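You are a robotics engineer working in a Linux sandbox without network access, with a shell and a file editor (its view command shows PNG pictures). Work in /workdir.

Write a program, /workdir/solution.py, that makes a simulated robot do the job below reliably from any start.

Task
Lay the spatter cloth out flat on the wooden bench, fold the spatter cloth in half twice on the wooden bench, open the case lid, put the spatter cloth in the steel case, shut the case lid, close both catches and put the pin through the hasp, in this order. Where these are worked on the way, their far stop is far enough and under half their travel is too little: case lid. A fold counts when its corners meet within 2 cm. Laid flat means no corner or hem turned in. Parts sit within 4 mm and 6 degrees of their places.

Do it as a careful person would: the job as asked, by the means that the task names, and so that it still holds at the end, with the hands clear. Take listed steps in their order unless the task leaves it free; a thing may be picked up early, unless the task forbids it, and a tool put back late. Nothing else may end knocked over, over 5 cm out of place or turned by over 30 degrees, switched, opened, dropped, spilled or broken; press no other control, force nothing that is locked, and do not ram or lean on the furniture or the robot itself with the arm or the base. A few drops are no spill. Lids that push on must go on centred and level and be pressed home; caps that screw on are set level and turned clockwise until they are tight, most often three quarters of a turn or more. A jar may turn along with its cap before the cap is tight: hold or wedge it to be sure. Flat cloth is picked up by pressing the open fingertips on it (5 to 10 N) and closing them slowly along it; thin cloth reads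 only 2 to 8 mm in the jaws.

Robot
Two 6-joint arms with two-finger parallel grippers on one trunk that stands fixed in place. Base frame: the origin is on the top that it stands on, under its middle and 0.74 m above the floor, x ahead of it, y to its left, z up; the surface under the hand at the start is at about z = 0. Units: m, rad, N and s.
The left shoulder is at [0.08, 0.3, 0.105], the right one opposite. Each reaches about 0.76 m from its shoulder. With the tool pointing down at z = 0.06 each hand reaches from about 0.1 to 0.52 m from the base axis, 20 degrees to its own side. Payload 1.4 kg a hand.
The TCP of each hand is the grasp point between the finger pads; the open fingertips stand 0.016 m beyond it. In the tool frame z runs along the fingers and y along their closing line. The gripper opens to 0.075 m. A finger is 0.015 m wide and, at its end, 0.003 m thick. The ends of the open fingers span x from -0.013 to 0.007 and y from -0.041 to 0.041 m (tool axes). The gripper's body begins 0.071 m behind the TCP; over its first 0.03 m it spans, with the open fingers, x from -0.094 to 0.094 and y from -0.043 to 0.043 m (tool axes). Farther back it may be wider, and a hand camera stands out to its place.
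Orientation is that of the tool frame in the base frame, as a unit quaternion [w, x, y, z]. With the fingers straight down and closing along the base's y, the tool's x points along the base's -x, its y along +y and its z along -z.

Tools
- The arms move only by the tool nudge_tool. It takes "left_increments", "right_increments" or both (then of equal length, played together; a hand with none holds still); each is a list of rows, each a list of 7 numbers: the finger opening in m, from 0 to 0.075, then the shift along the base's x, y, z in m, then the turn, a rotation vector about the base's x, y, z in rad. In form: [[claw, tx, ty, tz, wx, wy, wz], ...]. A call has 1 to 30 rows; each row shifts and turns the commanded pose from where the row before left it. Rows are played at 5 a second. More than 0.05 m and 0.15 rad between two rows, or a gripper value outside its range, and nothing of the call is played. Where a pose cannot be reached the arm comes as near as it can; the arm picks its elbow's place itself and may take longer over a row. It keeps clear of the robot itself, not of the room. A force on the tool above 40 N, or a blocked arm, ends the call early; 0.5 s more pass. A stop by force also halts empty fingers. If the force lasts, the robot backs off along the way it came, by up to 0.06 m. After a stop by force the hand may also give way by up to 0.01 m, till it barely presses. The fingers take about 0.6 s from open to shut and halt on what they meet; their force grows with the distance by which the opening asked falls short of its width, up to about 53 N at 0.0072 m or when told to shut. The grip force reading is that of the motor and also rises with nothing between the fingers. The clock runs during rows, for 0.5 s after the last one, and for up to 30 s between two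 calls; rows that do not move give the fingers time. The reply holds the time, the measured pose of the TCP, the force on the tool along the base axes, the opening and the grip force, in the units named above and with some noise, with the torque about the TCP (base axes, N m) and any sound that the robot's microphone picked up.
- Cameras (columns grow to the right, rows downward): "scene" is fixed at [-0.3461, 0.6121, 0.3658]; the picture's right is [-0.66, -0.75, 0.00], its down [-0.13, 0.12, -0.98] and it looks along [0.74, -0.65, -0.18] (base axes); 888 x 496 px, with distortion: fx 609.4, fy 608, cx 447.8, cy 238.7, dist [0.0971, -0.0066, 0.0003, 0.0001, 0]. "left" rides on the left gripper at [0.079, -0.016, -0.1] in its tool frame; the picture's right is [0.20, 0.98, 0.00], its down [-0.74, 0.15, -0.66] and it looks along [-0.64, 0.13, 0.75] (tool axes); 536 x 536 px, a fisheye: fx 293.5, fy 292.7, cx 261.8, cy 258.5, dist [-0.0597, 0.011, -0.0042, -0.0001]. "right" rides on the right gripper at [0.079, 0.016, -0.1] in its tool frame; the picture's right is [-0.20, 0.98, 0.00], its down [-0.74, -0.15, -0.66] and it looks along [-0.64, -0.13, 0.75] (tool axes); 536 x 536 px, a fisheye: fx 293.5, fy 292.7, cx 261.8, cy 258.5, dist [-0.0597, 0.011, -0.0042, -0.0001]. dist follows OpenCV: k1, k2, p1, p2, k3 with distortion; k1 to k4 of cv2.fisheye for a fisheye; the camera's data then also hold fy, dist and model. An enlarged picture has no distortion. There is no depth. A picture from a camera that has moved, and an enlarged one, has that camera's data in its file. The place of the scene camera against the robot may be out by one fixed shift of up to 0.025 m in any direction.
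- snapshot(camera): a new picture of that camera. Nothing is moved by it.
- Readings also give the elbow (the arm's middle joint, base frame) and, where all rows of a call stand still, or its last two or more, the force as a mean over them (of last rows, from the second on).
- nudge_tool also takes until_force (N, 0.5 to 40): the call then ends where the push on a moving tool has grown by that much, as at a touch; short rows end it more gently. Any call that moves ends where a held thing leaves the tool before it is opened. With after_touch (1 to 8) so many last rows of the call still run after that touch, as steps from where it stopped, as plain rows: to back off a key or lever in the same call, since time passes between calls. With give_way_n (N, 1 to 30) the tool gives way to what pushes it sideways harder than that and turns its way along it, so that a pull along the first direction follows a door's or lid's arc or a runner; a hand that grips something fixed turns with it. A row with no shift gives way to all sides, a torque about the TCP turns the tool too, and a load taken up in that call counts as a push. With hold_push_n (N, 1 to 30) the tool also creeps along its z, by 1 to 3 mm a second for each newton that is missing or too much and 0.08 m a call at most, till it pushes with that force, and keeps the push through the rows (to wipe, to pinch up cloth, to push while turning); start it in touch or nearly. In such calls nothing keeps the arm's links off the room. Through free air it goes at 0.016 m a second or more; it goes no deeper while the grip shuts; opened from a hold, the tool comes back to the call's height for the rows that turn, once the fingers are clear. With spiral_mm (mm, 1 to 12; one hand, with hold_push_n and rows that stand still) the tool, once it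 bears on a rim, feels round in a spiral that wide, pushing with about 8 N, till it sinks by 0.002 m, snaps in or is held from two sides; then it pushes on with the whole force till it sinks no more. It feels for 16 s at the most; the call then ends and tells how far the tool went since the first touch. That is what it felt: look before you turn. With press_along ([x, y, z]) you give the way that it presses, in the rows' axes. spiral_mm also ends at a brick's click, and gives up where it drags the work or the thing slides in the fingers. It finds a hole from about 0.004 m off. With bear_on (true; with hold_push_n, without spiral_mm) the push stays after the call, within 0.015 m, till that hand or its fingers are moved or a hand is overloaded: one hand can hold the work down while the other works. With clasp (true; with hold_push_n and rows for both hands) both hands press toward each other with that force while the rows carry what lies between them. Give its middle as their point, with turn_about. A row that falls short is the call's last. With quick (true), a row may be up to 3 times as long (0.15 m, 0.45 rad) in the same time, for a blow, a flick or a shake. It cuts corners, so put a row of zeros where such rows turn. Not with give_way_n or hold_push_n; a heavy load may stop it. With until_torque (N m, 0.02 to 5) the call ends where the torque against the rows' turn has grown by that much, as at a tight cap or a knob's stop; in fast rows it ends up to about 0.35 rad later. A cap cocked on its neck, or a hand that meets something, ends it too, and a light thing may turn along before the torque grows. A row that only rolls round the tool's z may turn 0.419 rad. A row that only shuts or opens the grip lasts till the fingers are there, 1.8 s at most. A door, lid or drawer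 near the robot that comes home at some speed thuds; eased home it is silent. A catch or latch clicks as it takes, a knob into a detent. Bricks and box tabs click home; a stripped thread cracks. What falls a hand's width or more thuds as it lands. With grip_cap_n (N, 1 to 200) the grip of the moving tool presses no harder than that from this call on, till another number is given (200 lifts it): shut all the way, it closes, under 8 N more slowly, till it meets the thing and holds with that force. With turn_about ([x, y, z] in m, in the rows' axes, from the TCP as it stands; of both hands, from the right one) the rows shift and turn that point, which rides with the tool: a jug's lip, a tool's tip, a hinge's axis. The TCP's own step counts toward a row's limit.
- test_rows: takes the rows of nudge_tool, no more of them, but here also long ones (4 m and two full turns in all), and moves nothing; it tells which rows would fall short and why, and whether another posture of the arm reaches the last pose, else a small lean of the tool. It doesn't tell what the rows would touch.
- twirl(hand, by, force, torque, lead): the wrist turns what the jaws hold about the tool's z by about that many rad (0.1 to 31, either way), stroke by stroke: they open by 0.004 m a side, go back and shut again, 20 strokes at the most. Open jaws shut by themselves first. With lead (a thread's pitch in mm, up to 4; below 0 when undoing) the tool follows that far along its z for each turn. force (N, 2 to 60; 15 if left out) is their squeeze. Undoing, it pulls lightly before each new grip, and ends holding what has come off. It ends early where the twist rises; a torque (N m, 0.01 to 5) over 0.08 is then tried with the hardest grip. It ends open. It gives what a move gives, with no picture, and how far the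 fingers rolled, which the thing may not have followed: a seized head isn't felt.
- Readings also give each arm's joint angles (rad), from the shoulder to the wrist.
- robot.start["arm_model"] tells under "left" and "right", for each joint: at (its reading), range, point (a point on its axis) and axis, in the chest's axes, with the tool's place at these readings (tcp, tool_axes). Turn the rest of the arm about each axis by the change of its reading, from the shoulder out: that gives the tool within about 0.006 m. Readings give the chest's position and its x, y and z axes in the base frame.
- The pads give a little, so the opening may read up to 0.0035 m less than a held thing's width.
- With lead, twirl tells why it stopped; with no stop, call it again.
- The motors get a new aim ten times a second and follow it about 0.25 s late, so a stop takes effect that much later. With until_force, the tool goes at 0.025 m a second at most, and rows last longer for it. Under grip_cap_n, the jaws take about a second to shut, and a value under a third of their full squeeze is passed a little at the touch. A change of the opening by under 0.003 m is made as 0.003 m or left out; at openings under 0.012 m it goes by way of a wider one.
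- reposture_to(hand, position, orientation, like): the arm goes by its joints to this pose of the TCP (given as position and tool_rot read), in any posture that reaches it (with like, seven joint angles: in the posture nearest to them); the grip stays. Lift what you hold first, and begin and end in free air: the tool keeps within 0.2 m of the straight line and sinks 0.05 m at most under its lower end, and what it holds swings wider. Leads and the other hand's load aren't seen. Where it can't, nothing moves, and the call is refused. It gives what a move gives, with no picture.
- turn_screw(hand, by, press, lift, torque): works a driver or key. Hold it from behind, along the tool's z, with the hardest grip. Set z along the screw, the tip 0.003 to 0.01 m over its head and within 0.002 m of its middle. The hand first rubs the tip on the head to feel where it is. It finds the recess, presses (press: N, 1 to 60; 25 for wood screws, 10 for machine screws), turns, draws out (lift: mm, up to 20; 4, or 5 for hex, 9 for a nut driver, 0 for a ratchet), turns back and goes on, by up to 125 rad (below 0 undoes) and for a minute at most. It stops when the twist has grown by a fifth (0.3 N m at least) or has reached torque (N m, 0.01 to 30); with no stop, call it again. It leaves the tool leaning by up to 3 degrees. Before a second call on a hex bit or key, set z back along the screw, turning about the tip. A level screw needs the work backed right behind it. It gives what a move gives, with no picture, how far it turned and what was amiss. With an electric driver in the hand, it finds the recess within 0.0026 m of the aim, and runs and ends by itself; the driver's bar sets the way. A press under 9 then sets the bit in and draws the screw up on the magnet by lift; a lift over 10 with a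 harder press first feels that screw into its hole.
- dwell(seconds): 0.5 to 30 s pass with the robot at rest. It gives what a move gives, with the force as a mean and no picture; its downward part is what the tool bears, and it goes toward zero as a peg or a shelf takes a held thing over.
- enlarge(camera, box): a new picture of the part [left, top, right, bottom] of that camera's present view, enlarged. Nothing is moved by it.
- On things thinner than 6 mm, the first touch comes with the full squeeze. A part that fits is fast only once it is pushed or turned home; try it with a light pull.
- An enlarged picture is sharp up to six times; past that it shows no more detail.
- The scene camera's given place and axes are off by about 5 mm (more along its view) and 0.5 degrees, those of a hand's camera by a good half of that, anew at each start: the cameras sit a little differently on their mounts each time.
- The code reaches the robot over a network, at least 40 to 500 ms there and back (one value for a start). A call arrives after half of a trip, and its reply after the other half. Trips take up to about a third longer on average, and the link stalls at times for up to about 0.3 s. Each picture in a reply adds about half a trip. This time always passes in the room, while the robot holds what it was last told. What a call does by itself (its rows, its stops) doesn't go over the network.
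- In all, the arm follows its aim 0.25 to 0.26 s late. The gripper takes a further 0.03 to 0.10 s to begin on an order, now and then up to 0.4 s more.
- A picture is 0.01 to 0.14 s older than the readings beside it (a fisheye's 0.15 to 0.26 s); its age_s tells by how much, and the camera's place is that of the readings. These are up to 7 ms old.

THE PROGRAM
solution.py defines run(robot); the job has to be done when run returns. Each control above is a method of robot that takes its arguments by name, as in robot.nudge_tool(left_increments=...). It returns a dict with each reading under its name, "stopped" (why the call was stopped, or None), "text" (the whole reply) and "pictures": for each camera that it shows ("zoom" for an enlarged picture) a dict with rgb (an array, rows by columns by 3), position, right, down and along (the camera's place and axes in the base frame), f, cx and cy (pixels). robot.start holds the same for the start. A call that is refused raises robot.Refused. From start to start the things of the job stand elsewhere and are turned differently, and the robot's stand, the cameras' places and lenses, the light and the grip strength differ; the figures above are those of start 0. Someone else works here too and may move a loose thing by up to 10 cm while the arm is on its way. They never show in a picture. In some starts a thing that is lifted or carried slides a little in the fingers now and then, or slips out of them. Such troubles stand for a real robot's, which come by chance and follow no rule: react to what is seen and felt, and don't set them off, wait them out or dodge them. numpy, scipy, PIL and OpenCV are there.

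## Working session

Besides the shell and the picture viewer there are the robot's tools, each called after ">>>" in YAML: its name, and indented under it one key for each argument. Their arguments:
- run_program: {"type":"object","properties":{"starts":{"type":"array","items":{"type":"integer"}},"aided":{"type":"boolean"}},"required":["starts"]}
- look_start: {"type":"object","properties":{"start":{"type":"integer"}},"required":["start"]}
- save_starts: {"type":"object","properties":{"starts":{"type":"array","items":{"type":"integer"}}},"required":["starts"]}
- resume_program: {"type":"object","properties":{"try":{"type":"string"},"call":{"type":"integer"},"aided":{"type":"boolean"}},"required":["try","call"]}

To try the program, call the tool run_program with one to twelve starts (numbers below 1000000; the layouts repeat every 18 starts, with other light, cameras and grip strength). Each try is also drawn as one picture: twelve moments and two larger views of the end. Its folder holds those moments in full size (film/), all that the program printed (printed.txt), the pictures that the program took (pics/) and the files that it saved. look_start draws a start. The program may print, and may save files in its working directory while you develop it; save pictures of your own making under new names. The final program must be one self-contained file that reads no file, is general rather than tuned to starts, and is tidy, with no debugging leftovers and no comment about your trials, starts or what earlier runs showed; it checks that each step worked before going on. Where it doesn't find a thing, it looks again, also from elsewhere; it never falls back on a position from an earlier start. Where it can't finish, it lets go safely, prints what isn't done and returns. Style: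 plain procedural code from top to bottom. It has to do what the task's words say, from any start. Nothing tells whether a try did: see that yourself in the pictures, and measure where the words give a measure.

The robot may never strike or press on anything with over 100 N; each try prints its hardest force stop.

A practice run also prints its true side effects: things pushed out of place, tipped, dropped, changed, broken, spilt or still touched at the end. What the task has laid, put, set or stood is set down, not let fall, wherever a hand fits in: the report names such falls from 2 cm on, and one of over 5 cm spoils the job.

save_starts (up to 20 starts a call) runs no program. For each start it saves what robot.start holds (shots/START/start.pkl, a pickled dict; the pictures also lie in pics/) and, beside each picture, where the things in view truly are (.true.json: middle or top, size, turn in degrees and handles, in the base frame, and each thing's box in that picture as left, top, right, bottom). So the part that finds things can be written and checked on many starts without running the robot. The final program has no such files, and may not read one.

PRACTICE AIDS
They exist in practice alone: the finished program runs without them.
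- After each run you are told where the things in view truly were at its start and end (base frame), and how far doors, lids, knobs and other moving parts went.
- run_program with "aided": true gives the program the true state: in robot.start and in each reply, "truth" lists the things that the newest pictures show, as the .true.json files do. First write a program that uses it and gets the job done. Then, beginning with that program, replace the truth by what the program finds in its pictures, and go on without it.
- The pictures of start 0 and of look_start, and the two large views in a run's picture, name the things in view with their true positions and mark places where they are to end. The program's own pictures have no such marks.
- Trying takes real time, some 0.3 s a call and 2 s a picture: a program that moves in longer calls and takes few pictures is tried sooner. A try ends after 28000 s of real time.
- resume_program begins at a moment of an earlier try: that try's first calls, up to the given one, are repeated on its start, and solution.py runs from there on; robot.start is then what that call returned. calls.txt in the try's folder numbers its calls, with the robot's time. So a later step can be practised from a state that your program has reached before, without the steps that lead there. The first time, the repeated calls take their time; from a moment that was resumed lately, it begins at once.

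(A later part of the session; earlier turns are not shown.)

>>> run_program:
  starts: [109,115,116,16,6,0,10,108,4,7,120,121]
  aided: true

```text
start 109: the program ran to its end; ended at 953 s after 501 calls; force stops 0; side effects: none; picture: runs/043_start109/film.png
truly, at the start (base frame, m): spatter cloth middle [0.239, -0.253, 0.018], its own corners [[0.292, -0.187, 0.001], [0.304, -0.342, 0.001], [0.251, -0.241, 0.054], [0.171, -0.159, 0.001]], 29% lying open; wooden bench top [0.245, 0.2, 0.0], turned 90.0 degrees; case lid middle [0.32, 0.088, 0.054], turned to -0.0 degrees (shut 0.0, open 102.0); steel case top [0.32, 0.095, 0.004], turned 0.0 degrees; locking pin middle [0.138, 0.087, 0.008], turned -28.0 degrees; bracket rib middle [0.385, 0.34, 0.041], turned -90.0 degrees; box leaflet middle [0.539, -0.31, 0.133], turned -90.0 degrees; clamp nut middle [0.295, 0.332, 0.022], turned -90.0 degrees; clamp strap middle [0.325, 0.39, 0.025], turned -90.0 degrees; clamp strap middle [0.325, 0.446, 0.025], turned -90.0 degrees; clamp nut middle [0.22, 0.332, 0.022], turned -90.0 degrees; heel pin middle [0.21, 0.39, 0.025], turned -90.0 degrees; steel case middle [0.306, 0.083, 0.025], turned 0.0 degrees; tee weld sample middle [0.245, -0.465, 0.022], turned -90.0 degrees; heel pin middle [0.21, 0.446, 0.025], turned -90.0 degrees; far case catch middle [0.39, -0.053, 0.03], turned to 50.0 degrees (shut 0.0, open 50.0)
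truly, at the end (base frame, m): spatter cloth middle [0.323, 0.075, 0.01], its own corners [[0.403, 0.141, 0.005], [0.381, 0.143, 0.014], [0.396, 0.141, 0.005], [0.388, 0.145, 0.006]], 27% lying open; case lid middle [0.32, 0.088, 0.054], turned to -0.0 degrees (shut 0.0, open 102.0); steel case top [0.32, 0.095, 0.004], turned 0.0 degrees; locking pin middle [0.32, -0.031, 0.05], turned 127.0 degrees; near case catch middle [0.25, -0.031, 0.047], turned to 0.0 degrees (shut 0.0, open 50.0); far case catch middle [0.39, -0.031, 0.047], turned to 0.0 degrees (shut 0.0, open 50.0); steel case middle [0.306, 0.084, 0.025], turned 0.0 degrees; bracket rib middle [0.385, 0.34, 0.041], turned -90.0 degrees; clamp nut middle [0.22, 0.332, 0.022], turned -90.0 degrees; stop pin middle [0.15, 0.334, 0.035], turned -90.0 degrees; box leaflet middle [0.539, -0.31, 0.133], turned -90.0 degrees; clamp strap middle [0.325, 0.39, 0.025], turned -90.0 degrees; heel pin middle [0.21, 0.39, 0.025], turned -90.0 degrees; stop pin middle [0.15, 0.39, 0.035], turned -90.0 degrees; butt weld sample middle [0.16, -0.439, 0.018], turned -90.0 degrees; tee weld sample middle [0.245, -0.465, 0.022], turned -90.0 degrees
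truly, parts that move: case lid turns from 0 (shut) to 102 (open) degrees: -0 at the start, -0 to 102 on the way, -0 at the end; far case catch turns from 0 (shut) to 50 (open) degrees: 50 at the start, -0 to 50 on the way, 0 at the end; near case catch turns from 0 (shut) to 50 (open) degrees: 50 at the start, 0 to 50 on the way, 0 at the end

start 115: the program ran to its end; ended at 962 s after 570 calls; force stops 0; side effects: spatter cloth is still touched; picture: runs/043_start115/film.png
truly, at the start (base frame, m): spatter cloth middle [0.381, -0.283, 0.021], its own corners [[0.446, -0.232, 0.002], [0.417, -0.383, 0.001], [0.398, -0.347, 0.066], [0.313, -0.163, 0.004]], 28% lying open; wooden bench top [0.345, 0.15, 0.0], turned 90.0 degrees; case lid middle [0.42, 0.038, 0.054], turned to -0.0 degrees (shut 0.0, open 102.0); steel case top [0.42, 0.045, 0.004], turned 0.0 degrees; locking pin middle [0.248, 0.154, 0.008], turned 152.0 degrees; clamp nut middle [0.395, 0.282, 0.022], turned -90.0 degrees; clamp strap middle [0.425, 0.34, 0.025], turned -90.0 degrees; bracket rib middle [0.485, 0.29, 0.041], turned -90.0 degrees; clamp nut middle [0.32, 0.282, 0.022], turned -90.0 degrees; heel pin middle [0.31, 0.34, 0.025], turned -90.0 degrees; clamp strap middle [0.425, 0.396, 0.025], turned -90.0 degrees; heel pin middle [0.31, 0.396, 0.025], turned -90.0 degrees; stop pin middle [0.25, 0.284, 0.035], turned -90.0 degrees; stop pin middle [0.25, 0.34, 0.035], turned -90.0 degrees; stop pin middle [0.25, 0.396, 0.035], turned -90.0 degrees; near case catch middle [0.35, -0.103, 0.03], turned to 50.0 degrees (shut 0.0, open 50.0)
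truly, at the end (base frame, m): spatter cloth middle [0.286, -0.307, 0.003], its own corners [[0.413, -0.461, 0.001], [0.411, -0.156, 0.001], [0.155, -0.151, 0.002], [0.155, -0.453, 0.012]], 87% lying open; case lid middle [0.42, 0.038, 0.054], turned to -0.0 degrees (shut 0.0, open 102.0); locking pin middle [0.248, 0.154, 0.008], turned 152.0 degrees; butt weld sample middle [0.26, -0.489, 0.018], turned -90.0 degrees; near case catch middle [0.35, -0.103, 0.03], turned to 50.0 degrees (shut 0.0, open 50.0); tee weld sample middle [0.345, -0.515, 0.022], turned -90.0 degrees; lap weld sample middle [0.26, -0.552, 0.018], turned -90.0 degrees; corner weld sample middle [0.345, -0.595, 0.022], turned -90.0 degrees; pipe weld sample middle [0.26, -0.618, 0.022], turned -90.0 degrees; far case catch middle [0.49, -0.103, 0.03], turned to 50.0 degrees (shut 0.0, open 50.0); steel case middle [0.406, 0.033, 0.025], turned 0.0 degrees; box leaflet middle [0.639, -0.36, 0.133], turned -90.0 degrees
truly, parts that move: case lid turns from 0 (shut) to 102 (open) degrees: -0 at the start, -0 to -0 on the way, -0 at the end; near case catch turns from 0 (shut) to 50 (open) degrees: 50 at the start, 50 to 50 on the way, 50 at the end; far case catch turns from 0 (shut) to 50 (open) degrees: 50 at the start, 50 to 50 on the way, 50 at the end
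 > LIMIT and not getattr(D, 'over', 0): D.over = 1; raise RuntimeError('time')
                                                                           ^^^^^^^^^^^^^^^^^^^^^^^^^^
RuntimeError: time

start 116: the program ran to its end; ended at 961 s after 570 calls; force stops 0; side effects: spatter cloth is still touched; picture: runs/043_start116/film.png
truly, at the start (base frame, m): spatter cloth middle [0.272, -0.174, 0.015], its own corners [[0.309, -0.096, 0.001], [0.373, -0.231, 0.002], [0.261, -0.129, 0.036], [0.171, -0.112, 0.001]], 30% lying open; wooden bench top [0.245, 0.25, 0.0], turned 90.0 degrees; case lid middle [0.32, 0.138, 0.054], turned to -0.0 degrees (shut 0.0, open 102.0); steel case top [0.32, 0.145, 0.004], turned 0.0 degrees; locking pin middle [0.156, 0.009, 0.008], turned -34.0 degrees; bracket rib middle [0.385, 0.39, 0.041], turned -90.0 degrees; box leaflet middle [0.539, -0.26, 0.133], turned -90.0 degrees; clamp nut middle [0.295, 0.382, 0.022], turned -90.0 degrees; clamp strap middle [0.325, 0.44, 0.025], turned -90.0 degrees; steel case middle [0.306, 0.133, 0.025], turned 0.0 degrees; clamp nut middle [0.22, 0.382, 0.022], turned -90.0 degrees; tee weld sample middle [0.245, -0.415, 0.022], turned -90.0 degrees; clamp strap middle [0.325, 0.496, 0.025], turned -90.0 degrees; heel pin middle [0.21, 0.44, 0.025], turned -90.0 degrees; corner weld sample middle [0.245, -0.495, 0.022], turned -90.0 degrees; heel pin middle [0.21, 0.496, 0.025], turned -90.0 degrees
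truly, at the end (base frame, m): spatter cloth middle [0.227, -0.177, 0.003], its own corners [[0.148, -0.333, 0.001], [0.232, -0.058, 0.004], [0.303, -0.013, 0.001], [0.334, -0.313, 0.001]], 69% lying open; case lid middle [0.32, 0.138, 0.054], turned to -0.0 degrees (shut 0.0, open 102.0); locking pin middle [0.156, 0.009, 0.008], turned -34.0 degrees; butt weld sample middle [0.16, -0.389, 0.018], turned -90.0 degrees; lap weld sample middle [0.16, -0.452, 0.018], turned -90.0 degrees; tee weld sample middle [0.245, -0.415, 0.022], turned -90.0 degrees; clamp nut middle [0.295, 0.382, 0.022], turned -90.0 degrees; clamp nut middle [0.22, 0.382, 0.022], turned -90.0 degrees; pipe weld sample middle [0.16, -0.518, 0.022], turned -90.0 degrees; bracket rib middle [0.385, 0.39, 0.041], turned -90.0 degrees; clamp strap middle [0.325, 0.44, 0.025], turned -90.0 degrees; clamp strap middle [0.325, 0.496, 0.025], turned -90.0 degrees; steel case middle [0.306, 0.133, 0.025], turned 0.0 degrees; near case catch middle [0.25, -0.003, 0.03], turned to 50.0 degrees (shut 0.0, open 50.0); far case catch middle [0.39, -0.003, 0.03], turned to 50.0 degrees (shut 0.0, open 50.0); box leaflet middle [0.539, -0.26, 0.133], turned -90.0 degrees
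truly, parts that move: case lid turns from 0 (shut) to 102 (open) degrees: -0 at the start, -0 to -0 on the way, -0 at the end; near case catch turns from 0 (shut) to 50 (open) degrees: 50 at the start, 50 to 50 on the way, 50 at the end; far case catch turns from 0 (shut) to 50 (open) degrees: 50 at the start, 50 to 50 on the way, 50 at the end
 > LIMIT and not getattr(D, 'over', 0): D.over = 1; raise RuntimeError('time')
                                                                           ^^^^^^^^^^^^^^^^^^^^^^^^^^
RuntimeError: time

start 16: the program ran to its end; ended at 961 s after 548 calls; force stops 0; side effects: spatter cloth is still touched; picture: runs/043_start16/film.png
truly, at the start (base frame, m): spatter cloth middle [0.264, -0.169, 0.017], its own corners [[0.328, -0.117, 0.001], [0.316, -0.266, 0.001], [0.319, -0.186, 0.047], [0.198, -0.063, 0.001]], 28% lying open; wooden bench top [0.245, 0.25, 0.0], turned 90.0 degrees; case lid middle [0.32, 0.138, 0.054], turned to -0.0 degrees (shut 0.0, open 102.0); steel case top [0.32, 0.145, 0.004], turned 0.0 degrees; locking pin middle [0.174, 0.155, 0.008], turned -119.0 degrees; bracket rib middle [0.385, 0.39, 0.041], turned -90.0 degrees; box leaflet middle [0.539, -0.26, 0.133], turned -90.0 degrees; clamp nut middle [0.295, 0.382, 0.022], turned -90.0 degrees; clamp strap middle [0.325, 0.44, 0.025], turned -90.0 degrees; steel case middle [0.306, 0.133, 0.025], turned 0.0 degrees; clamp nut middle [0.22, 0.382, 0.022], turned -90.0 degrees; tee weld sample middle [0.245, -0.415, 0.022], turned -90.0 degrees; clamp strap middle [0.325, 0.496, 0.025], turned -90.0 degrees; heel pin middle [0.21, 0.44, 0.025], turned -90.0 degrees; corner weld sample middle [0.245, -0.495,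 0.022], turned -90.0 degrees; stop pin middle [0.15, 0.384, 0.035], turned -90.0 degrees
truly, at the end (base frame, m): spatter cloth middle [0.281, -0.18, 0.006], its own corners [[0.34, -0.32, 0.001], [0.352, -0.045, 0.008], [0.362, -0.063, 0.005], [0.344, -0.306, 0.002]], 44% lying open; wooden bench top [0.245, 0.25, 0.0], turned 90.0 degrees; case lid middle [0.32, 0.138, 0.054], turned to -0.0 degrees (shut 0.0, open 102.0); steel case top [0.32, 0.145, 0.004], turned 0.0 degrees; locking pin middle [0.174, 0.155, 0.008], turned -119.0 degrees; far case catch middle [0.39, -0.003, 0.03], turned to 50.0 degrees (shut 0.0, open 50.0); clamp nut middle [0.295, 0.382, 0.022], turned -90.0 degrees; clamp nut middle [0.22, 0.382, 0.022], turned -90.0 degrees; box leaflet middle [0.539, -0.26, 0.133], turned -90.0 degrees; near case catch middle [0.25, -0.003, 0.03], turned to 50.0 degrees (shut 0.0, open 50.0); stop pin middle [0.15, 0.384, 0.035], turned -90.0 degrees; heel pin middle [0.21, 0.44, 0.025], turned -90.0 degrees; bracket rib middle [0.385, 0.39, 0.041], turned -90.0 degrees; clamp strap middle [0.325, 0.44, 0.025], turned -90.0 degrees; stop pin middle [0.15, 0.44, 0.035], turned -90.0 degrees; heel pin middle [0.21, 0.496, 0.025], turned -90.0 degrees
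truly, parts that move: case lid turns from 0 (shut) to 102 (open) degrees: -0 at the start, -0 to -0 on the way, -0 at the end; near case catch turns from 0 (shut) to 50 (open) degrees: 50 at the start, 50 to 50 on the way, 50 at the end; far case catch turns from 0 (shut) to 50 (open) degrees: 50 at the start, 50 to 50 on the way, 50 at the end
 > LIMIT and not getattr(D, 'over', 0): D.over = 1; raise RuntimeError('time')
                                                                           ^^^^^^^^^^^^^^^^^^^^^^^^^^
RuntimeError: time

start 6: the program ran to its end; ended at 774 s after 464 calls; force stops 0; side effects: none; picture: runs/043_start6/film.png
truly, at the start (base frame, m): spatter cloth middle [0.368, -0.192, 0.018], its own corners [[0.412, -0.129, 0.001], [0.441, -0.28, 0.001], [0.406, -0.24, 0.039], [0.276, -0.101, 0.001]], 29% lying open; wooden bench top [0.345, 0.2, 0.0], turned 90.0 degrees; case lid middle [0.42, 0.088, 0.054], turned to -0.0 degrees (shut 0.0, open 102.0); steel case top [0.42, 0.095, 0.004], turned 0.0 degrees; locking pin middle [0.229, 0.214, 0.008], turned 146.0 degrees; clamp nut middle [0.395, 0.332, 0.022], turned -90.0 degrees; bracket rib middle [0.485, 0.34, 0.041], turned -90.0 degrees; clamp nut middle [0.32, 0.332, 0.022], turned -90.0 degrees; clamp strap middle [0.425, 0.39, 0.025], turned -90.0 degrees; heel pin middle [0.31, 0.39, 0.025], turned -90.0 degrees; stop pin middle [0.25, 0.334, 0.035], turned -90.0 degrees; clamp strap middle [0.425, 0.446, 0.025], turned -90.0 degrees; stop pin middle [0.25, 0.39, 0.035], turned -90.0 degrees; heel pin middle [0.31, 0.446, 0.025], turned -90.0 degrees; tee weld sample middle [0.345, -0.465, 0.022], turned -90.0 degrees; stop pin middle [0.25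, 0.446, 0.035], turned -90.0 degrees
truly, at the end (base frame, m): spatter cloth middle [0.418, 0.078, 0.012], its own corners [[0.493, 0.152, 0.007], [0.453, 0.136, 0.01], [0.5, 0.133, 0.005], [0.488, 0.152, 0.005]], 24% lying open; wooden bench top [0.345, 0.2, 0.0], turned 90.0 degrees; case lid middle [0.42, 0.088, 0.054], turned to -0.0 degrees (shut 0.0, open 102.0); locking pin middle [0.419, -0.031, 0.05], turned 120.0 degrees; near case catch middle [0.35, -0.031, 0.047], turned to 0.0 degrees (shut 0.0, open 50.0); far case catch middle [0.49, -0.03, 0.047], turned to 0.0 degrees (shut 0.0, open 50.0); steel case middle [0.406, 0.084, 0.025], turned 0.0 degrees; bracket rib middle [0.485, 0.34, 0.041], turned -90.0 degrees; clamp nut middle [0.395, 0.332, 0.022], turned -90.0 degrees; clamp nut middle [0.32, 0.332, 0.022], turned -90.0 degrees; clamp strap middle [0.425, 0.39, 0.025], turned -90.0 degrees; stop pin middle [0.25, 0.334, 0.035], turned -90.0 degrees; box leaflet middle [0.639, -0.31, 0.133], turned -90.0 degrees; heel pin middle [0.31, 0.39, 0.025], turned -90.0 degrees; stop pin middle [0.25, 0.39, 0.035], turned -90.0 degrees; clamp strap middle [0.425, 0.446, 0.025], turned -90.0 degrees
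truly, parts that move: case lid turns from 0 (shut) to 102 (open) degrees: -0 at the start, -0 to 102 on the way, -0 at the end; near case catch turns from 0 (shut) to 50 (open) degrees: 50 at the start, 0 to 50 on the way, 0 at the end; far case catch turns from 0 (shut) to 50 (open) degrees: 50 at the start, -0 to 50 on the way, 0 at the end

start 0: the program ran to its end; ended at 967 s after 493 calls; force stops 0; side effects: none; picture: runs/043_start0/film.png
truly, at the start (base frame, m): spatter cloth middle [0.361, -0.178, 0.016], its own corners [[0.397, -0.097, 0.001], [0.461, -0.24, 0.001], [0.394, -0.152, 0.048], [0.254, -0.112, 0.001]], 30% lying open; wooden bench top [0.295, 0.2, 0.0], turned 90.0 degrees; case lid middle [0.37, 0.088, 0.054], turned to -0.0 degrees (shut 0.0, open 102.0); steel case top [0.37, 0.095, 0.004], turned 0.0 degrees; locking pin middle [0.114, 0.11, 0.008], turned 70.0 degrees; bracket rib middle [0.435, 0.34, 0.041], turned -90.0 degrees; clamp nut middle [0.345, 0.332, 0.022], turned -90.0 degrees; clamp strap middle [0.375, 0.39, 0.025], turned -90.0 degrees; clamp nut middle [0.27, 0.332, 0.022], turned -90.0 degrees; clamp strap middle [0.375, 0.446, 0.025], turned -90.0 degrees; box leaflet middle [0.589, -0.31, 0.133], turned -90.0 degrees; heel pin middle [0.26, 0.39, 0.025], turned -90.0 degrees; stop pin middle [0.2, 0.334, 0.035], turned -90.0 degrees; heel pin middle [0.26, 0.446, 0.025], turned -90.0 degrees; tee weld sample middle [0.295, -0.465, 0.022], turned -90.0 degrees; steel case middle [0.356, 0.083, 0.025], turned 0.0 degrees
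truly, at the end (base frame, m): spatter cloth middle [0.302, -0.234, 0.004], its own corners [[0.2, -0.061, 0.001], [0.144, -0.353, 0.001], [0.446, -0.382, 0.001], [0.437, -0.133, 0.012]], 85% lying open; case lid middle [0.37, 0.088, 0.054], turned to -0.0 degrees (shut 0.0, open 102.0); locking pin middle [0.114, 0.11, 0.008], turned 70.0 degrees; butt weld sample middle [0.21, -0.439, 0.018], turned -90.0 degrees; lap weld sample middle [0.21, -0.502, 0.018], turned -90.0 degrees; tee weld sample middle [0.295, -0.465, 0.022], turned -90.0 degrees; stop pin middle [0.2, 0.334, 0.035], turned -90.0 degrees; clamp nut middle [0.27, 0.332, 0.022], turned -90.0 degrees; stop pin middle [0.2, 0.39, 0.035], turned -90.0 degrees; heel pin middle [0.26, 0.39, 0.025], turned -90.0 degrees; clamp nut middle [0.345, 0.332, 0.022], turned -90.0 degrees; pipe weld sample middle [0.21, -0.568, 0.022], turned -90.0 degrees; stop pin middle [0.2, 0.446, 0.035], turned -90.0 degrees; heel pin middle [0.26, 0.446, 0.025], turned -90.0 degrees; corner weld sample middle [0.295, -0.545, 0.022], turned -90.0 degrees; clamp strap middle [0.375, 0.39, 0.025], turned -90.0 degrees
truly, parts that move: case lid turns from 0 (shut) to 102 (open) degrees: -0 at the start, -0 to -0 on the way, -0 at the end; near case catch turns from 0 (shut) to 50 (open) degrees: 50 at the start, 50 to 50 on the way, 50 at the end; far case catch turns from 0 (shut) to 50 (open) degrees: 50 at the start, 50 to 50 on the way, 50 at the end
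 > LIMIT and not getattr(D, 'over', 0): D.over = 1; raise RuntimeError('time')
                                                                           ^^^^^^^^^^^^^^^^^^^^^^^^^^
RuntimeError: time

start 10: the program ran to its end; ended at 960 s after 530 calls; force stops 0; side effects: spatter cloth is still touched; picture: runs/043_start10/film.png
truly, at the start (base frame, m): spatter cloth middle [0.332, -0.211, 0.019], its own corners [[0.383, -0.148, 0.001], [0.397, -0.301, 0.001], [0.374, -0.216, 0.053], [0.266, -0.121, 0.001]], 27% lying open; wooden bench top [0.345, 0.2, 0.0], turned 90.0 degrees; case lid middle [0.42, 0.088, 0.054], turned to -0.0 degrees (shut 0.0, open 102.0); steel case top [0.42, 0.095, 0.004], turned 0.0 degrees; clamp nut middle [0.395, 0.332, 0.022], turned -90.0 degrees; bracket rib middle [0.485, 0.34, 0.041], turned -90.0 degrees; clamp nut middle [0.32, 0.332, 0.022], turned -90.0 degrees; clamp strap middle [0.425, 0.39, 0.025], turned -90.0 degrees; heel pin middle [0.31, 0.39, 0.025], turned -90.0 degrees; stop pin middle [0.25, 0.334, 0.035], turned -90.0 degrees; clamp strap middle [0.425, 0.446, 0.025], turned -90.0 degrees; stop pin middle [0.25, 0.39, 0.035], turned -90.0 degrees; heel pin middle [0.31, 0.446, 0.025], turned -90.0 degrees; tee weld sample middle [0.345, -0.465, 0.022], turned -90.0 degrees; butt weld sample middle [0.26, -0.439, 0.018], turned -90.0 degrees; stop pin middle [0.25, 0.446, 0.035], turned -90.0 degrees
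truly, at the end (base frame, m): spatter cloth middle [0.195, -0.189, 0.012], its own corners [[0.232, -0.233, 0.011], [0.214, -0.093, 0.001], [0.256, -0.118, 0.001], [0.252, -0.245, 0.026]], 23% lying open; wooden bench top [0.345, 0.2, 0.0], turned 90.0 degrees; case lid middle [0.42, 0.088, 0.054], turned to -0.0 degrees (shut 0.0, open 102.0); locking pin middle [0.121, 0.057, 0.008], turned 117.0 degrees; near case catch middle [0.35, -0.053, 0.03], turned to 50.0 degrees (shut 0.0, open 50.0); butt weld sample middle [0.26, -0.439, 0.018], turned -90.0 degrees; lap weld sample middle [0.26, -0.502, 0.018], turned -90.0 degrees; tee weld sample middle [0.345, -0.465, 0.022], turned -90.0 degrees; steel case middle [0.406, 0.083, 0.025], turned 0.0 degrees; far case catch middle [0.49, -0.053, 0.03], turned to 50.0 degrees (shut 0.0, open 50.0); pipe weld sample middle [0.26, -0.568, 0.022], turned -90.0 degrees; corner weld sample middle [0.345, -0.545, 0.022], turned -90.0 degrees
truly, parts that move: case lid turns from 0 (shut) to 102 (open) degrees: -0 at the start, -0 to -0 on the way, -0 at the end; near case catch turns from 0 (shut) to 50 (open) degrees: 50 at the start, 50 to 50 on the way, 50 at the end; far case catch turns from 0 (shut) to 50 (open) degrees: 50 at the start, 50 to 50 on the way, 50 at the end
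 > LIMIT and not getattr(D, 'over', 0): D.over = 1; raise RuntimeError('time')
                                                                           ^^^^^^^^^^^^^^^^^^^^^^^^^^
RuntimeError: time

start 108: the program ran to its end; ended at 964 s after 538 calls; force stops 0; side effects: none; picture: runs/043_start108/film.png
truly, at the start (base frame, m): spatter cloth middle [0.361, -0.178, 0.016], its own corners [[0.397, -0.097, 0.001], [0.461, -0.24, 0.001], [0.394, -0.152, 0.048], [0.254, -0.112, 0.001]], 30% lying open; wooden bench top [0.295, 0.2, 0.0], turned 90.0 degrees; case lid middle [0.37, 0.088, 0.054], turned to -0.0 degrees (shut 0.0, open 102.0); steel case top [0.37, 0.095, 0.004], turned 0.0 degrees; locking pin middle [0.114, 0.11, 0.008], turned 70.0 degrees; bracket rib middle [0.435, 0.34, 0.041], turned -90.0 degrees; clamp nut middle [0.345, 0.332, 0.022], turned -90.0 degrees; clamp strap middle [0.375, 0.39, 0.025], turned -90.0 degrees; clamp nut middle [0.27, 0.332, 0.022], turned -90.0 degrees; clamp strap middle [0.375, 0.446, 0.025], turned -90.0 degrees; box leaflet middle [0.589, -0.31, 0.133], turned -90.0 degrees; heel pin middle [0.26, 0.39, 0.025], turned -90.0 degrees; stop pin middle [0.2, 0.334, 0.035], turned -90.0 degrees; heel pin middle [0.26, 0.446, 0.025], turned -90.0 degrees; tee weld sample middle [0.295, -0.465, 0.022], turned -90.0 degrees; steel case middle [0.356, 0.083, 0.025], turned 0.0 degrees
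truly, at the end (base frame, m): spatter cloth middle [0.31, -0.248, 0.01], its own corners [[0.173, -0.37, 0.014], [0.288, -0.322, 0.001], [0.474, -0.29, 0.035], [0.257, -0.11, 0.005]], 45% lying open; wooden bench top [0.295, 0.2, 0.0], turned 90.0 degrees; case lid middle [0.37, 0.088, 0.054], turned to -0.0 degrees (shut 0.0, open 102.0); locking pin middle [0.114, 0.11, 0.008], turned 70.0 degrees; near case catch middle [0.3, -0.053, 0.03], turned to 50.0 degrees (shut 0.0, open 50.0); butt weld sample middle [0.21, -0.439, 0.018], turned -90.0 degrees; lap weld sample middle [0.21, -0.502, 0.018], turned -90.0 degrees; tee weld sample middle [0.295, -0.465, 0.022], turned -90.0 degrees; far case catch middle [0.44, -0.053, 0.03], turned to 50.0 degrees (shut 0.0, open 50.0); pipe weld sample middle [0.21, -0.568, 0.022], turned -90.0 degrees; corner weld sample middle [0.295, -0.545, 0.022], turned -90.0 degrees; steel case middle [0.356, 0.083, 0.025], turned 0.0 degrees; box leaflet middle [0.589, -0.31, 0.133], turned -90.0 degrees
truly, parts that move: case lid turns from 0 (shut) to 102 (open) degrees: -0 at the start, -0 to -0 on the way, -0 at the end; near case catch turns from 0 (shut) to 50 (open) degrees: 50 at the start, 50 to 50 on the way, 50 at the end; far case catch turns from 0 (shut) to 50 (open) degrees: 50 at the start, 50 to 50 on the way, 50 at the end
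 > LIMIT and not getattr(D, 'over', 0): D.over = 1; raise RuntimeError('time')
                                                                           ^^^^^^^^^^^^^^^^^^^^^^^^^^
RuntimeError: time

start 4: the program ran to its end; ended at 727 s after 422 calls; force stops 0; side effects: none; picture: runs/043_start4/film.png
truly, at the start (base frame, m): spatter cloth middle [0.399, -0.202, 0.018], its own corners [[0.433, -0.127, 0.005], [0.494, -0.268, 0.001], [0.456, -0.222, 0.032], [0.278, -0.161, 0.001]], 29% lying open; wooden bench top [0.345, 0.2, 0.0], turned 90.0 degrees; case lid middle [0.42, 0.088, 0.054], turned to -0.0 degrees (shut 0.0, open 102.0); locking pin middle [0.189, 0.137, 0.008], turned 63.0 degrees; clamp nut middle [0.395, 0.332, 0.022], turned -90.0 degrees; bracket rib middle [0.485, 0.34, 0.041], turned -90.0 degrees; clamp nut middle [0.32, 0.332, 0.022], turned -90.0 degrees; clamp strap middle [0.425, 0.39, 0.025], turned -90.0 degrees; heel pin middle [0.31, 0.39, 0.025], turned -90.0 degrees; stop pin middle [0.25, 0.334, 0.035], turned -90.0 degrees; clamp strap middle [0.425, 0.446, 0.025], turned -90.0 degrees; stop pin middle [0.25, 0.39, 0.035], turned -90.0 degrees; heel pin middle [0.31, 0.446, 0.025], turned -90.0 degrees; tee weld sample middle [0.345, -0.465, 0.022], turned -90.0 degrees; butt weld sample middle [0.26, -0.439, 0.018], turned -90.0 degrees; stop pin middle [0.25, 0.446, 0.035], turned -90.0 degrees
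truly, at the end (base frame, m): wooden bench top [0.345, 0.2, 0.0], turned 90.0 degrees; case lid middle [0.42, 0.088, 0.054], turned to -0.0 degrees (shut 0.0, open 102.0); locking pin middle [0.421, -0.031, 0.05], turned 156.0 degrees; near case catch middle [0.35, -0.031, 0.047], turned to 0.0 degrees (shut 0.0, open 50.0); far case catch middle [0.49, -0.031, 0.047], turned to 0.0 degrees (shut 0.0, open 50.0); steel case middle [0.406, 0.084, 0.025], turned 0.0 degrees; clamp nut middle [0.395, 0.332, 0.022], turned -90.0 degrees; bracket rib middle [0.485, 0.34, 0.041], turned -90.0 degrees; clamp nut middle [0.32, 0.332, 0.022], turned -90.0 degrees; stop pin middle [0.25, 0.334, 0.035], turned -90.0 degrees; clamp strap middle [0.425, 0.39, 0.025], turned -90.0 degrees; box leaflet middle [0.639, -0.31, 0.133], turned -90.0 degrees; heel pin middle [0.31, 0.39, 0.025], turned -90.0 degrees; stop pin middle [0.25, 0.39, 0.035], turned -90.0 degrees; clamp strap middle [0.425, 0.446, 0.025], turned -90.0 degrees; heel pin middle [0.31, 0.446, 0.025], turned -90.0 degrees
truly, parts that move: case lid turns from 0 (shut) to 102 (open) degrees: -0 at the start, -0 to 102 on the way, -0 at the end; near case catch turns from 0 (shut) to 50 (open) degrees: 50 at the start, 0 to 50 on the way, 0 at the end; far case catch turns from 0 (shut) to 50 (open) degrees: 50 at the start, -0 to 50 on the way, 0 at the end

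start 7: the program ran to its end; ended at 961 s after 545 calls; force stops 0; side effects: spatter cloth is still touched; picture: runs/043_start7/film.png
truly, at the start (base frame, m): spatter cloth middle [0.381, -0.283, 0.021], its own corners [[0.446, -0.232, 0.002], [0.417, -0.383, 0.001], [0.398, -0.347, 0.066], [0.313, -0.163, 0.004]], 28% lying open; wooden bench top [0.345, 0.15, 0.0], turned 90.0 degrees; case lid middle [0.42, 0.038, 0.054], turned to -0.0 degrees (shut 0.0, open 102.0); steel case top [0.42, 0.045, 0.004], turned 0.0 degrees; locking pin middle [0.248, 0.154, 0.008], turned 152.0 degrees; clamp nut middle [0.395, 0.282, 0.022], turned -90.0 degrees; clamp strap middle [0.425, 0.34, 0.025], turned -90.0 degrees; bracket rib middle [0.485, 0.29, 0.041], turned -90.0 degrees; clamp nut middle [0.32, 0.282, 0.022], turned -90.0 degrees; heel pin middle [0.31, 0.34, 0.025], turned -90.0 degrees; clamp strap middle [0.425, 0.396, 0.025], turned -90.0 degrees; heel pin middle [0.31, 0.396, 0.025], turned -90.0 degrees; stop pin middle [0.25, 0.284, 0.035], turned -90.0 degrees; stop pin middle [0.25, 0.34, 0.035], turned -90.0 degrees; stop pin middle [0.25, 0.396, 0.035], turned -90.0 degrees; near case catch middle [0.35, -0.103, 0.03], turned to 50.0 degrees (shut 0.0, open 50.0)
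truly, at the end (base frame, m): spatter cloth middle [0.244, -0.302, 0.008], its own corners [[0.191, -0.152, 0.001], [0.293, -0.248, 0.001], [0.285, -0.334, 0.02], [0.139, -0.285, 0.001]], 48% lying open; wooden bench top [0.345, 0.15, 0.0], turned 90.0 degrees; case lid middle [0.42, 0.038, 0.054], turned to -0.0 degrees (shut 0.0, open 102.0); locking pin middle [0.248, 0.154, 0.008], turned 152.0 degrees; butt weld sample middle [0.26, -0.489, 0.018], turned -90.0 degrees; lap weld sample middle [0.26, -0.552, 0.018], turned -90.0 degrees; tee weld sample middle [0.345, -0.515, 0.022], turned -90.0 degrees; pipe weld sample middle [0.26, -0.618, 0.022], turned -90.0 degrees; corner weld sample middle [0.345, -0.595, 0.022], turned -90.0 degrees; near case catch middle [0.35, -0.103, 0.03], turned to 50.0 degrees (shut 0.0, open 50.0); far case catch middle [0.49, -0.103, 0.03], turned to 50.0 degrees (shut 0.0, open 50.0); steel case middle [0.406, 0.034, 0.025], turned 0.0 degrees; box leaflet middle [0.639, -0.36, 0.133], turned -90.0 degrees
truly, parts that move: case lid turns from 0 (shut) to 102 (open) degrees: -0 at the start, -0 to -0 on the way, -0 at the end; near case catch turns from 0 (shut) to 50 (open) degrees: 50 at the start, 50 to 50 on the way, 50 at the end; far case catch turns from 0 (shut) to 50 (open) degrees: 50 at the start, 50 to 50 on the way, 50 at the end
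 > LIMIT and not getattr(D, 'over', 0): D.over = 1; raise RuntimeError('time')
                                                                           ^^^^^^^^^^^^^^^^^^^^^^^^^^
RuntimeError: time

start 120: the program ran to its end; ended at 960 s after 594 calls; force stops 0; side effects: spatter cloth is still touched; picture: runs/043_start120/film.png
truly, at the start (base frame, m): spatter cloth middle [0.366, -0.316, 0.015], its own corners [[0.4, -0.227, 0.001], [0.465, -0.373, 0.002], [0.353, -0.283, 0.035], [0.268, -0.251, 0.001]], 31% lying open; wooden bench top [0.345, 0.15, 0.0], turned 90.0 degrees; case lid middle [0.42, 0.038, 0.054], turned to -0.0 degrees (shut 0.0, open 102.0); steel case top [0.42, 0.045, 0.004], turned 0.0 degrees; locking pin middle [0.244, 0.079, 0.008], turned 52.0 degrees; clamp nut middle [0.395, 0.282, 0.022], turned -90.0 degrees; clamp strap middle [0.425, 0.34, 0.025], turned -90.0 degrees; bracket rib middle [0.485, 0.29, 0.041], turned -90.0 degrees; clamp nut middle [0.32, 0.282, 0.022], turned -90.0 degrees; heel pin middle [0.31, 0.34, 0.025], turned -90.0 degrees; clamp strap middle [0.425, 0.396, 0.025], turned -90.0 degrees; heel pin middle [0.31, 0.396, 0.025], turned -90.0 degrees; stop pin middle [0.25, 0.284, 0.035], turned -90.0 degrees; stop pin middle [0.25, 0.34, 0.035], turned -90.0 degrees; stop pin middle [0.25, 0.396, 0.035], turned -90.0 degrees; near case catch middle [0.35, -0.103, 0.03], turned to 50.0 degrees (shut 0.0, open 50.0)
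truly, at the end (base frame, m): spatter cloth middle [0.343, -0.3, 0.016], its own corners [[0.314, -0.329, 0.001], [0.373, -0.329, 0.001], [0.475, -0.204, 0.001], [0.261, -0.284, 0.003]], 43% lying open; case lid middle [0.42, 0.038, 0.054], turned to -0.0 degrees (shut 0.0, open 102.0); locking pin middle [0.244, 0.079, 0.008], turned 52.0 degrees; stop pin middle [0.25, 0.34, 0.035], turned -90.0 degrees; stop pin middle [0.25, 0.284, 0.035], turned -90.0 degrees; stop pin middle [0.25, 0.396, 0.035], turned -90.0 degrees; heel pin middle [0.31, 0.34, 0.025], turned -90.0 degrees; clamp nut middle [0.32, 0.282, 0.022], turned -90.0 degrees; heel pin middle [0.31, 0.396, 0.025], turned -90.0 degrees; near case catch middle [0.35, -0.103, 0.03], turned to 50.0 degrees (shut 0.0, open 50.0); far case catch middle [0.49, -0.103, 0.03], turned to 50.0 degrees (shut 0.0, open 50.0); clamp nut middle [0.395, 0.282, 0.022], turned -90.0 degrees; clamp strap middle [0.425, 0.34, 0.025], turned -90.0 degrees; box leaflet middle [0.639, -0.36, 0.133], turned -90.0 degrees; clamp strap middle [0.425, 0.396, 0.025], turned -90.0 degrees; tee weld sample middle [0.345, -0.515, 0.022], turned -90.0 degrees
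truly, parts that move: case lid turns from 0 (shut) to 102 (open) degrees: -0 at the start, -0 to -0 on the way, -0 at the end; near case catch turns from 0 (shut) to 50 (open) degrees: 50 at the start, 50 to 50 on the way, 50 at the end; far case catch turns from 0 (shut) to 50 (open) degrees: 50 at the start, 50 to 50 on the way, 50 at the end
 > LIMIT and not getattr(D, 'over', 0): D.over = 1; raise RuntimeError('time')
                                                                           ^^^^^^^^^^^^^^^^^^^^^^^^^^
RuntimeError: time

start 121: the program ran to its end; ended at 961 s after 563 calls; force stops 0; side effects: spatter cloth is still touched; picture: runs/043_start121/film.png
truly, at the start (base frame, m): spatter cloth middle [0.361, -0.21, 0.019], its own corners [[0.395, -0.155, 0.001], [0.424, -0.295, 0.001], [0.381, -0.17, 0.022], [0.274, -0.135, 0.001]], 24% lying open; wooden bench top [0.295, 0.25, 0.0], turned 90.0 degrees; case lid middle [0.37, 0.138, 0.054], turned to -0.0 degrees (shut 0.0, open 102.0); steel case top [0.37, 0.145, 0.004], turned 0.0 degrees; locking pin middle [0.31, -0.034, 0.008], turned -85.0 degrees; bracket rib middle [0.435, 0.39, 0.041], turned -90.0 degrees; clamp nut middle [0.345, 0.382, 0.022], turned -90.0 degrees; clamp strap middle [0.375, 0.44, 0.025], turned -90.0 degrees; clamp nut middle [0.27, 0.382, 0.022], turned -90.0 degrees; tee weld sample middle [0.295, -0.415, 0.022], turned -90.0 degrees; steel case middle [0.356, 0.133, 0.025], turned 0.0 degrees; box leaflet middle [0.589, -0.26, 0.133], turned -90.0 degrees; heel pin middle [0.26, 0.44, 0.025], turned -90.0 degrees; clamp strap middle [0.375, 0.496, 0.025], turned -90.0 degrees; butt weld sample middle [0.21, -0.389, 0.018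], turned -90.0 degrees; corner weld sample middle [0.295, -0.495, 0.022], turned -90.0 degrees
truly, at the end (base frame, m): spatter cloth middle [0.305, -0.198, 0.017], its own corners [[0.404, -0.133, 0.001], [0.235, -0.169, 0.001], [0.248, -0.155, 0.011], [0.349, -0.184, 0.005]], 25% lying open; wooden bench top [0.295, 0.25, 0.0], turned 90.0 degrees; case lid middle [0.37, 0.138, 0.054], turned to -0.0 degrees (shut 0.0, open 102.0); locking pin middle [0.167, 0.076, 0.008], turned 61.0 degrees; clamp nut middle [0.345, 0.382, 0.022], turned -90.0 degrees; butt weld sample middle [0.21, -0.389, 0.018], turned -90.0 degrees; near case catch middle [0.3, 0.007, 0.041], turned to 24.3 degrees (shut 0.0, open 50.0); bracket rib middle [0.435, 0.39, 0.041], turned -90.0 degrees; tee weld sample middle [0.295, -0.415, 0.022], turned -90.0 degrees; lap weld sample middle [0.21, -0.452, 0.018], turned -90.0 degrees; steel case middle [0.356, 0.134, 0.025], turned 0.0 degrees; far case catch middle [0.44, -0.003, 0.03], turned to 50.0 degrees (shut 0.0, open 50.0); corner weld sample middle [0.295, -0.495, 0.022], turned -90.0 degrees; box leaflet middle [0.589, -0.26, 0.133], turned -90.0 degrees
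truly, parts that move: case lid turns from 0 (shut) to 102 (open) degrees: -0 at the start, -0 to -0 on the way, -0 at the end; near case catch turns from 0 (shut) to 50 (open) degrees: 50 at the start, 24.3 to 50 on the way, 24.3 at the end; far case catch turns from 0 (shut) to 50 (open) degrees: 50 at the start, 50 to 50 on the way, 50 at the end
 > LIMIT and not getattr(D, 'over', 0): D.over = 1; raise RuntimeError('time')
                                                                           ^^^^^^^^^^^^^^^^^^^^^^^^^^
RuntimeError: time
```

```bash
cd /workdir; for s in 109 115 116 16 6 0 10 108 4 7 120 121; do echo -n "== $s: "; grep -E "STATE|\] (LAY|SWAP|turn |FAILED|MISS|DONE)" runs/043_start$s/log.txt | grep -v "STATE near\|STATE turned\|STATE hang" | sed -E 's/^\[[0-9]+ t=([0-9]+)[^]]*\] (STATE )?/\1:/' | awk '/:flat|:unfold/{printf "%s%s ", $1,$2; next} /LAY|SWAP|:turn/{sub(/^[0-9]+:/,""); printf "%s ", substr($1,1,1); next} /MISS1/{printf "m1%s(%.0f,%.0f) ", substr($2,1,1),$3,$4; next} /MISS2/{printf "m2(%.0f,%.0f) ",$2,$3; next} /pairs/{printf "%s%s ", $1,$NF; next} {printf "%s ", $1}' | sed -E 's/:flat/f/g; s/\.0//g'; echo; done
```

```text
== 109: 27f0.29 t L 280f0.96 S 378f0.98 m1l(-3,206) m1r(-0,200) 432:draped[5,6,301,305,302,304] 463:fold1[5,6,301,305,302,304] m2(2,215) 572:draped[9,10,10,18,14,13] 591:draped[8,21,8,23,21,10] 611:draped[7,22,10,23,22,10] 636:fold2[7,22,11,24,22,10] 702:packet[7,22,11,24,22,10] 744:draped[24,9,16,18,7,12] 756:stowed[24,9,16,18,7,11] 952:DONE 
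== 115: 19f0.28 t t L 232f0.98 m1l(-1,208) m1r(1,196) 280:draped[5,7,306,307,311,302] 310:fold1[5,7,305,307,310,302] m2(0,164) 405:unfold0.26 445:unfold0.27 488:unfold0.29 528f0.4 t L 937f0.97 
== 116: 22f0.3 t L 244f0.99 m1l(3,186) m1r(4,195) 291:draped[3,9,306,307,305,308] 317:fold1[3,8,306,307,305,308] m2(7,185) 396:draped[18,42,7,60,44,17] 413:draped[29,41,9,65,44,25] 429:draped[18,29,6,50,36,22] 447:fold2[19,30,6,50,36,22] 466:unfold0.26 510:unfold0.38 562:unfold0.33 608f0.33 t t t L 882f0.67 
== 16: 24f0.28 t L 337f0.31 L 628f0.97 m1l(-14,184) m1r(4,195) 684f0.56 L 766f0.98 m1l(-7,181) m1r(3,200) 816:draped[303,304,4,7,307,300] 838:fold1[302,304,4,7,307,299] 
== 6: 20f0.29 t L 196f1 m1l(1,208) m1r(4,192) 248:draped[4,12,305,307,310,302] 276:fold1[5,12,305,306,310,301] m2(3,207) 377:draped[5,19,6,22,22,5] 394:draped[4,25,7,23,24,5] 409:draped[7,26,7,22,25,6] 429:fold2[7,26,7,22,25,6] 492:packet[7,26,7,22,25,6] 536:draped[44,22,5,48,20,40] 548:stowed[43,22,5,47,20,38] 773:DONE 
== 0: 28f0.3 t L 215f1 m1l(3,178) m1r(7,190) 282f0.61 L 363f1 m1l(3,206) m1r(-5,196) 415:draped[7,60,288,299,305,283] 441:fold1[7,59,288,299,305,282] 452:unfold0.52 498:unfold0.51 550:unfold0.32 591f0.32 t L 772f0.95 L 855f0.92 t 888f0.69 
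== 10: 22f0.27 t L 197f0.98 m1l(-17,192) m1r(8,199) 250f0.58 L 326f0.99 m1l(4,200) m1r(-5,195) 378:draped[10,48,286,304,312,279] 404:fold1[11,47,285,304,312,278] 424:unfold0.51 473:unfold0.37 512:unfold0.38 557f0.24 t L 865f0.25 
== 108: 26f0.3 t L 200f0.99 m1l(5,208) m1r(2,198) 245:draped[6,5,306,306,311,301] 269:fold1[6,5,306,307,311,302] m2(-6,203) 371:draped[20,71,11,52,65,21] 386:draped[24,42,14,31,37,27] 403:draped[23,41,10,25,35,23] 423:fold2[23,43,9,28,39,22] 441:unfold0.25 487:unfold0.38 526:unfold0.37 576f0.28 t L 887f0.46 t 920f0.45 
== 4: 21f0.29 t L 201f0.99 m1l(5,194) m1r(0,194) 252:draped[4,5,302,306,305,303] 285:fold1[4,5,302,306,305,303] m2(1,214) 365:draped[6,19,8,30,25,11] 383:draped[6,25,6,33,29,9] 399:draped[8,29,6,31,32,7] 430:fold2[6,30,6,31,33,6] 492:packet[6,30,6,31,33,6] 528:draped[135,125,121,33,138,117] 545:stowed[140,129,120,33,151,117] 726:DONE 
== 7: 25f0.28 t L 197f0.98 m1l(-8,177) m1r(-3,188) 249f0.59 L 323f0.99 m1l(10,199) m1r(2,193) 368:draped[5,10,303,307,311,299] 398:fold1[6,9,304,306,311,299] m2(8,191) 570:draped[26,32,18,49,46,37] 589:draped[27,31,22,51,47,42] 605:draped[28,30,22,52,47,43] 624:fold2[28,30,22,52,47,43] 639:unfold0.26 684:unfold0.3 725:unfold0.33 765f0.28 t 
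== 120: 23f0.31 t L 259f0.89 L 504f0.99 m1l(8,178) m1r(2,197) 567f0.58 L 632f1 m1l(5,196) m1r(-8,183) 682:draped[13,13,307,309,320,296] 716:fold1[13,14,306,309,320,295] m2(-52,135) 876:unfold0.28 913:unfold0.2 955:unfold0.43 
== 121: 60f0.24 t t L 382f0.7 t 417f0.58 L 562f0.96 S 631f0.98 m1l(-0,205) m1r(2,201) 682:draped[301,301,5,5,298,304] 706:fold1[301,301,4,5,298,304] m2(1,215) 782:draped[44,5,5,35,10,39] 798:draped[50,40,30,16,45,35] 813:draped[42,39,25,24,41,26] 836:fold2[41,40,24,20,44,27] 850:unfold0.26 881:unfold0.26 928:unfold0.31 
```

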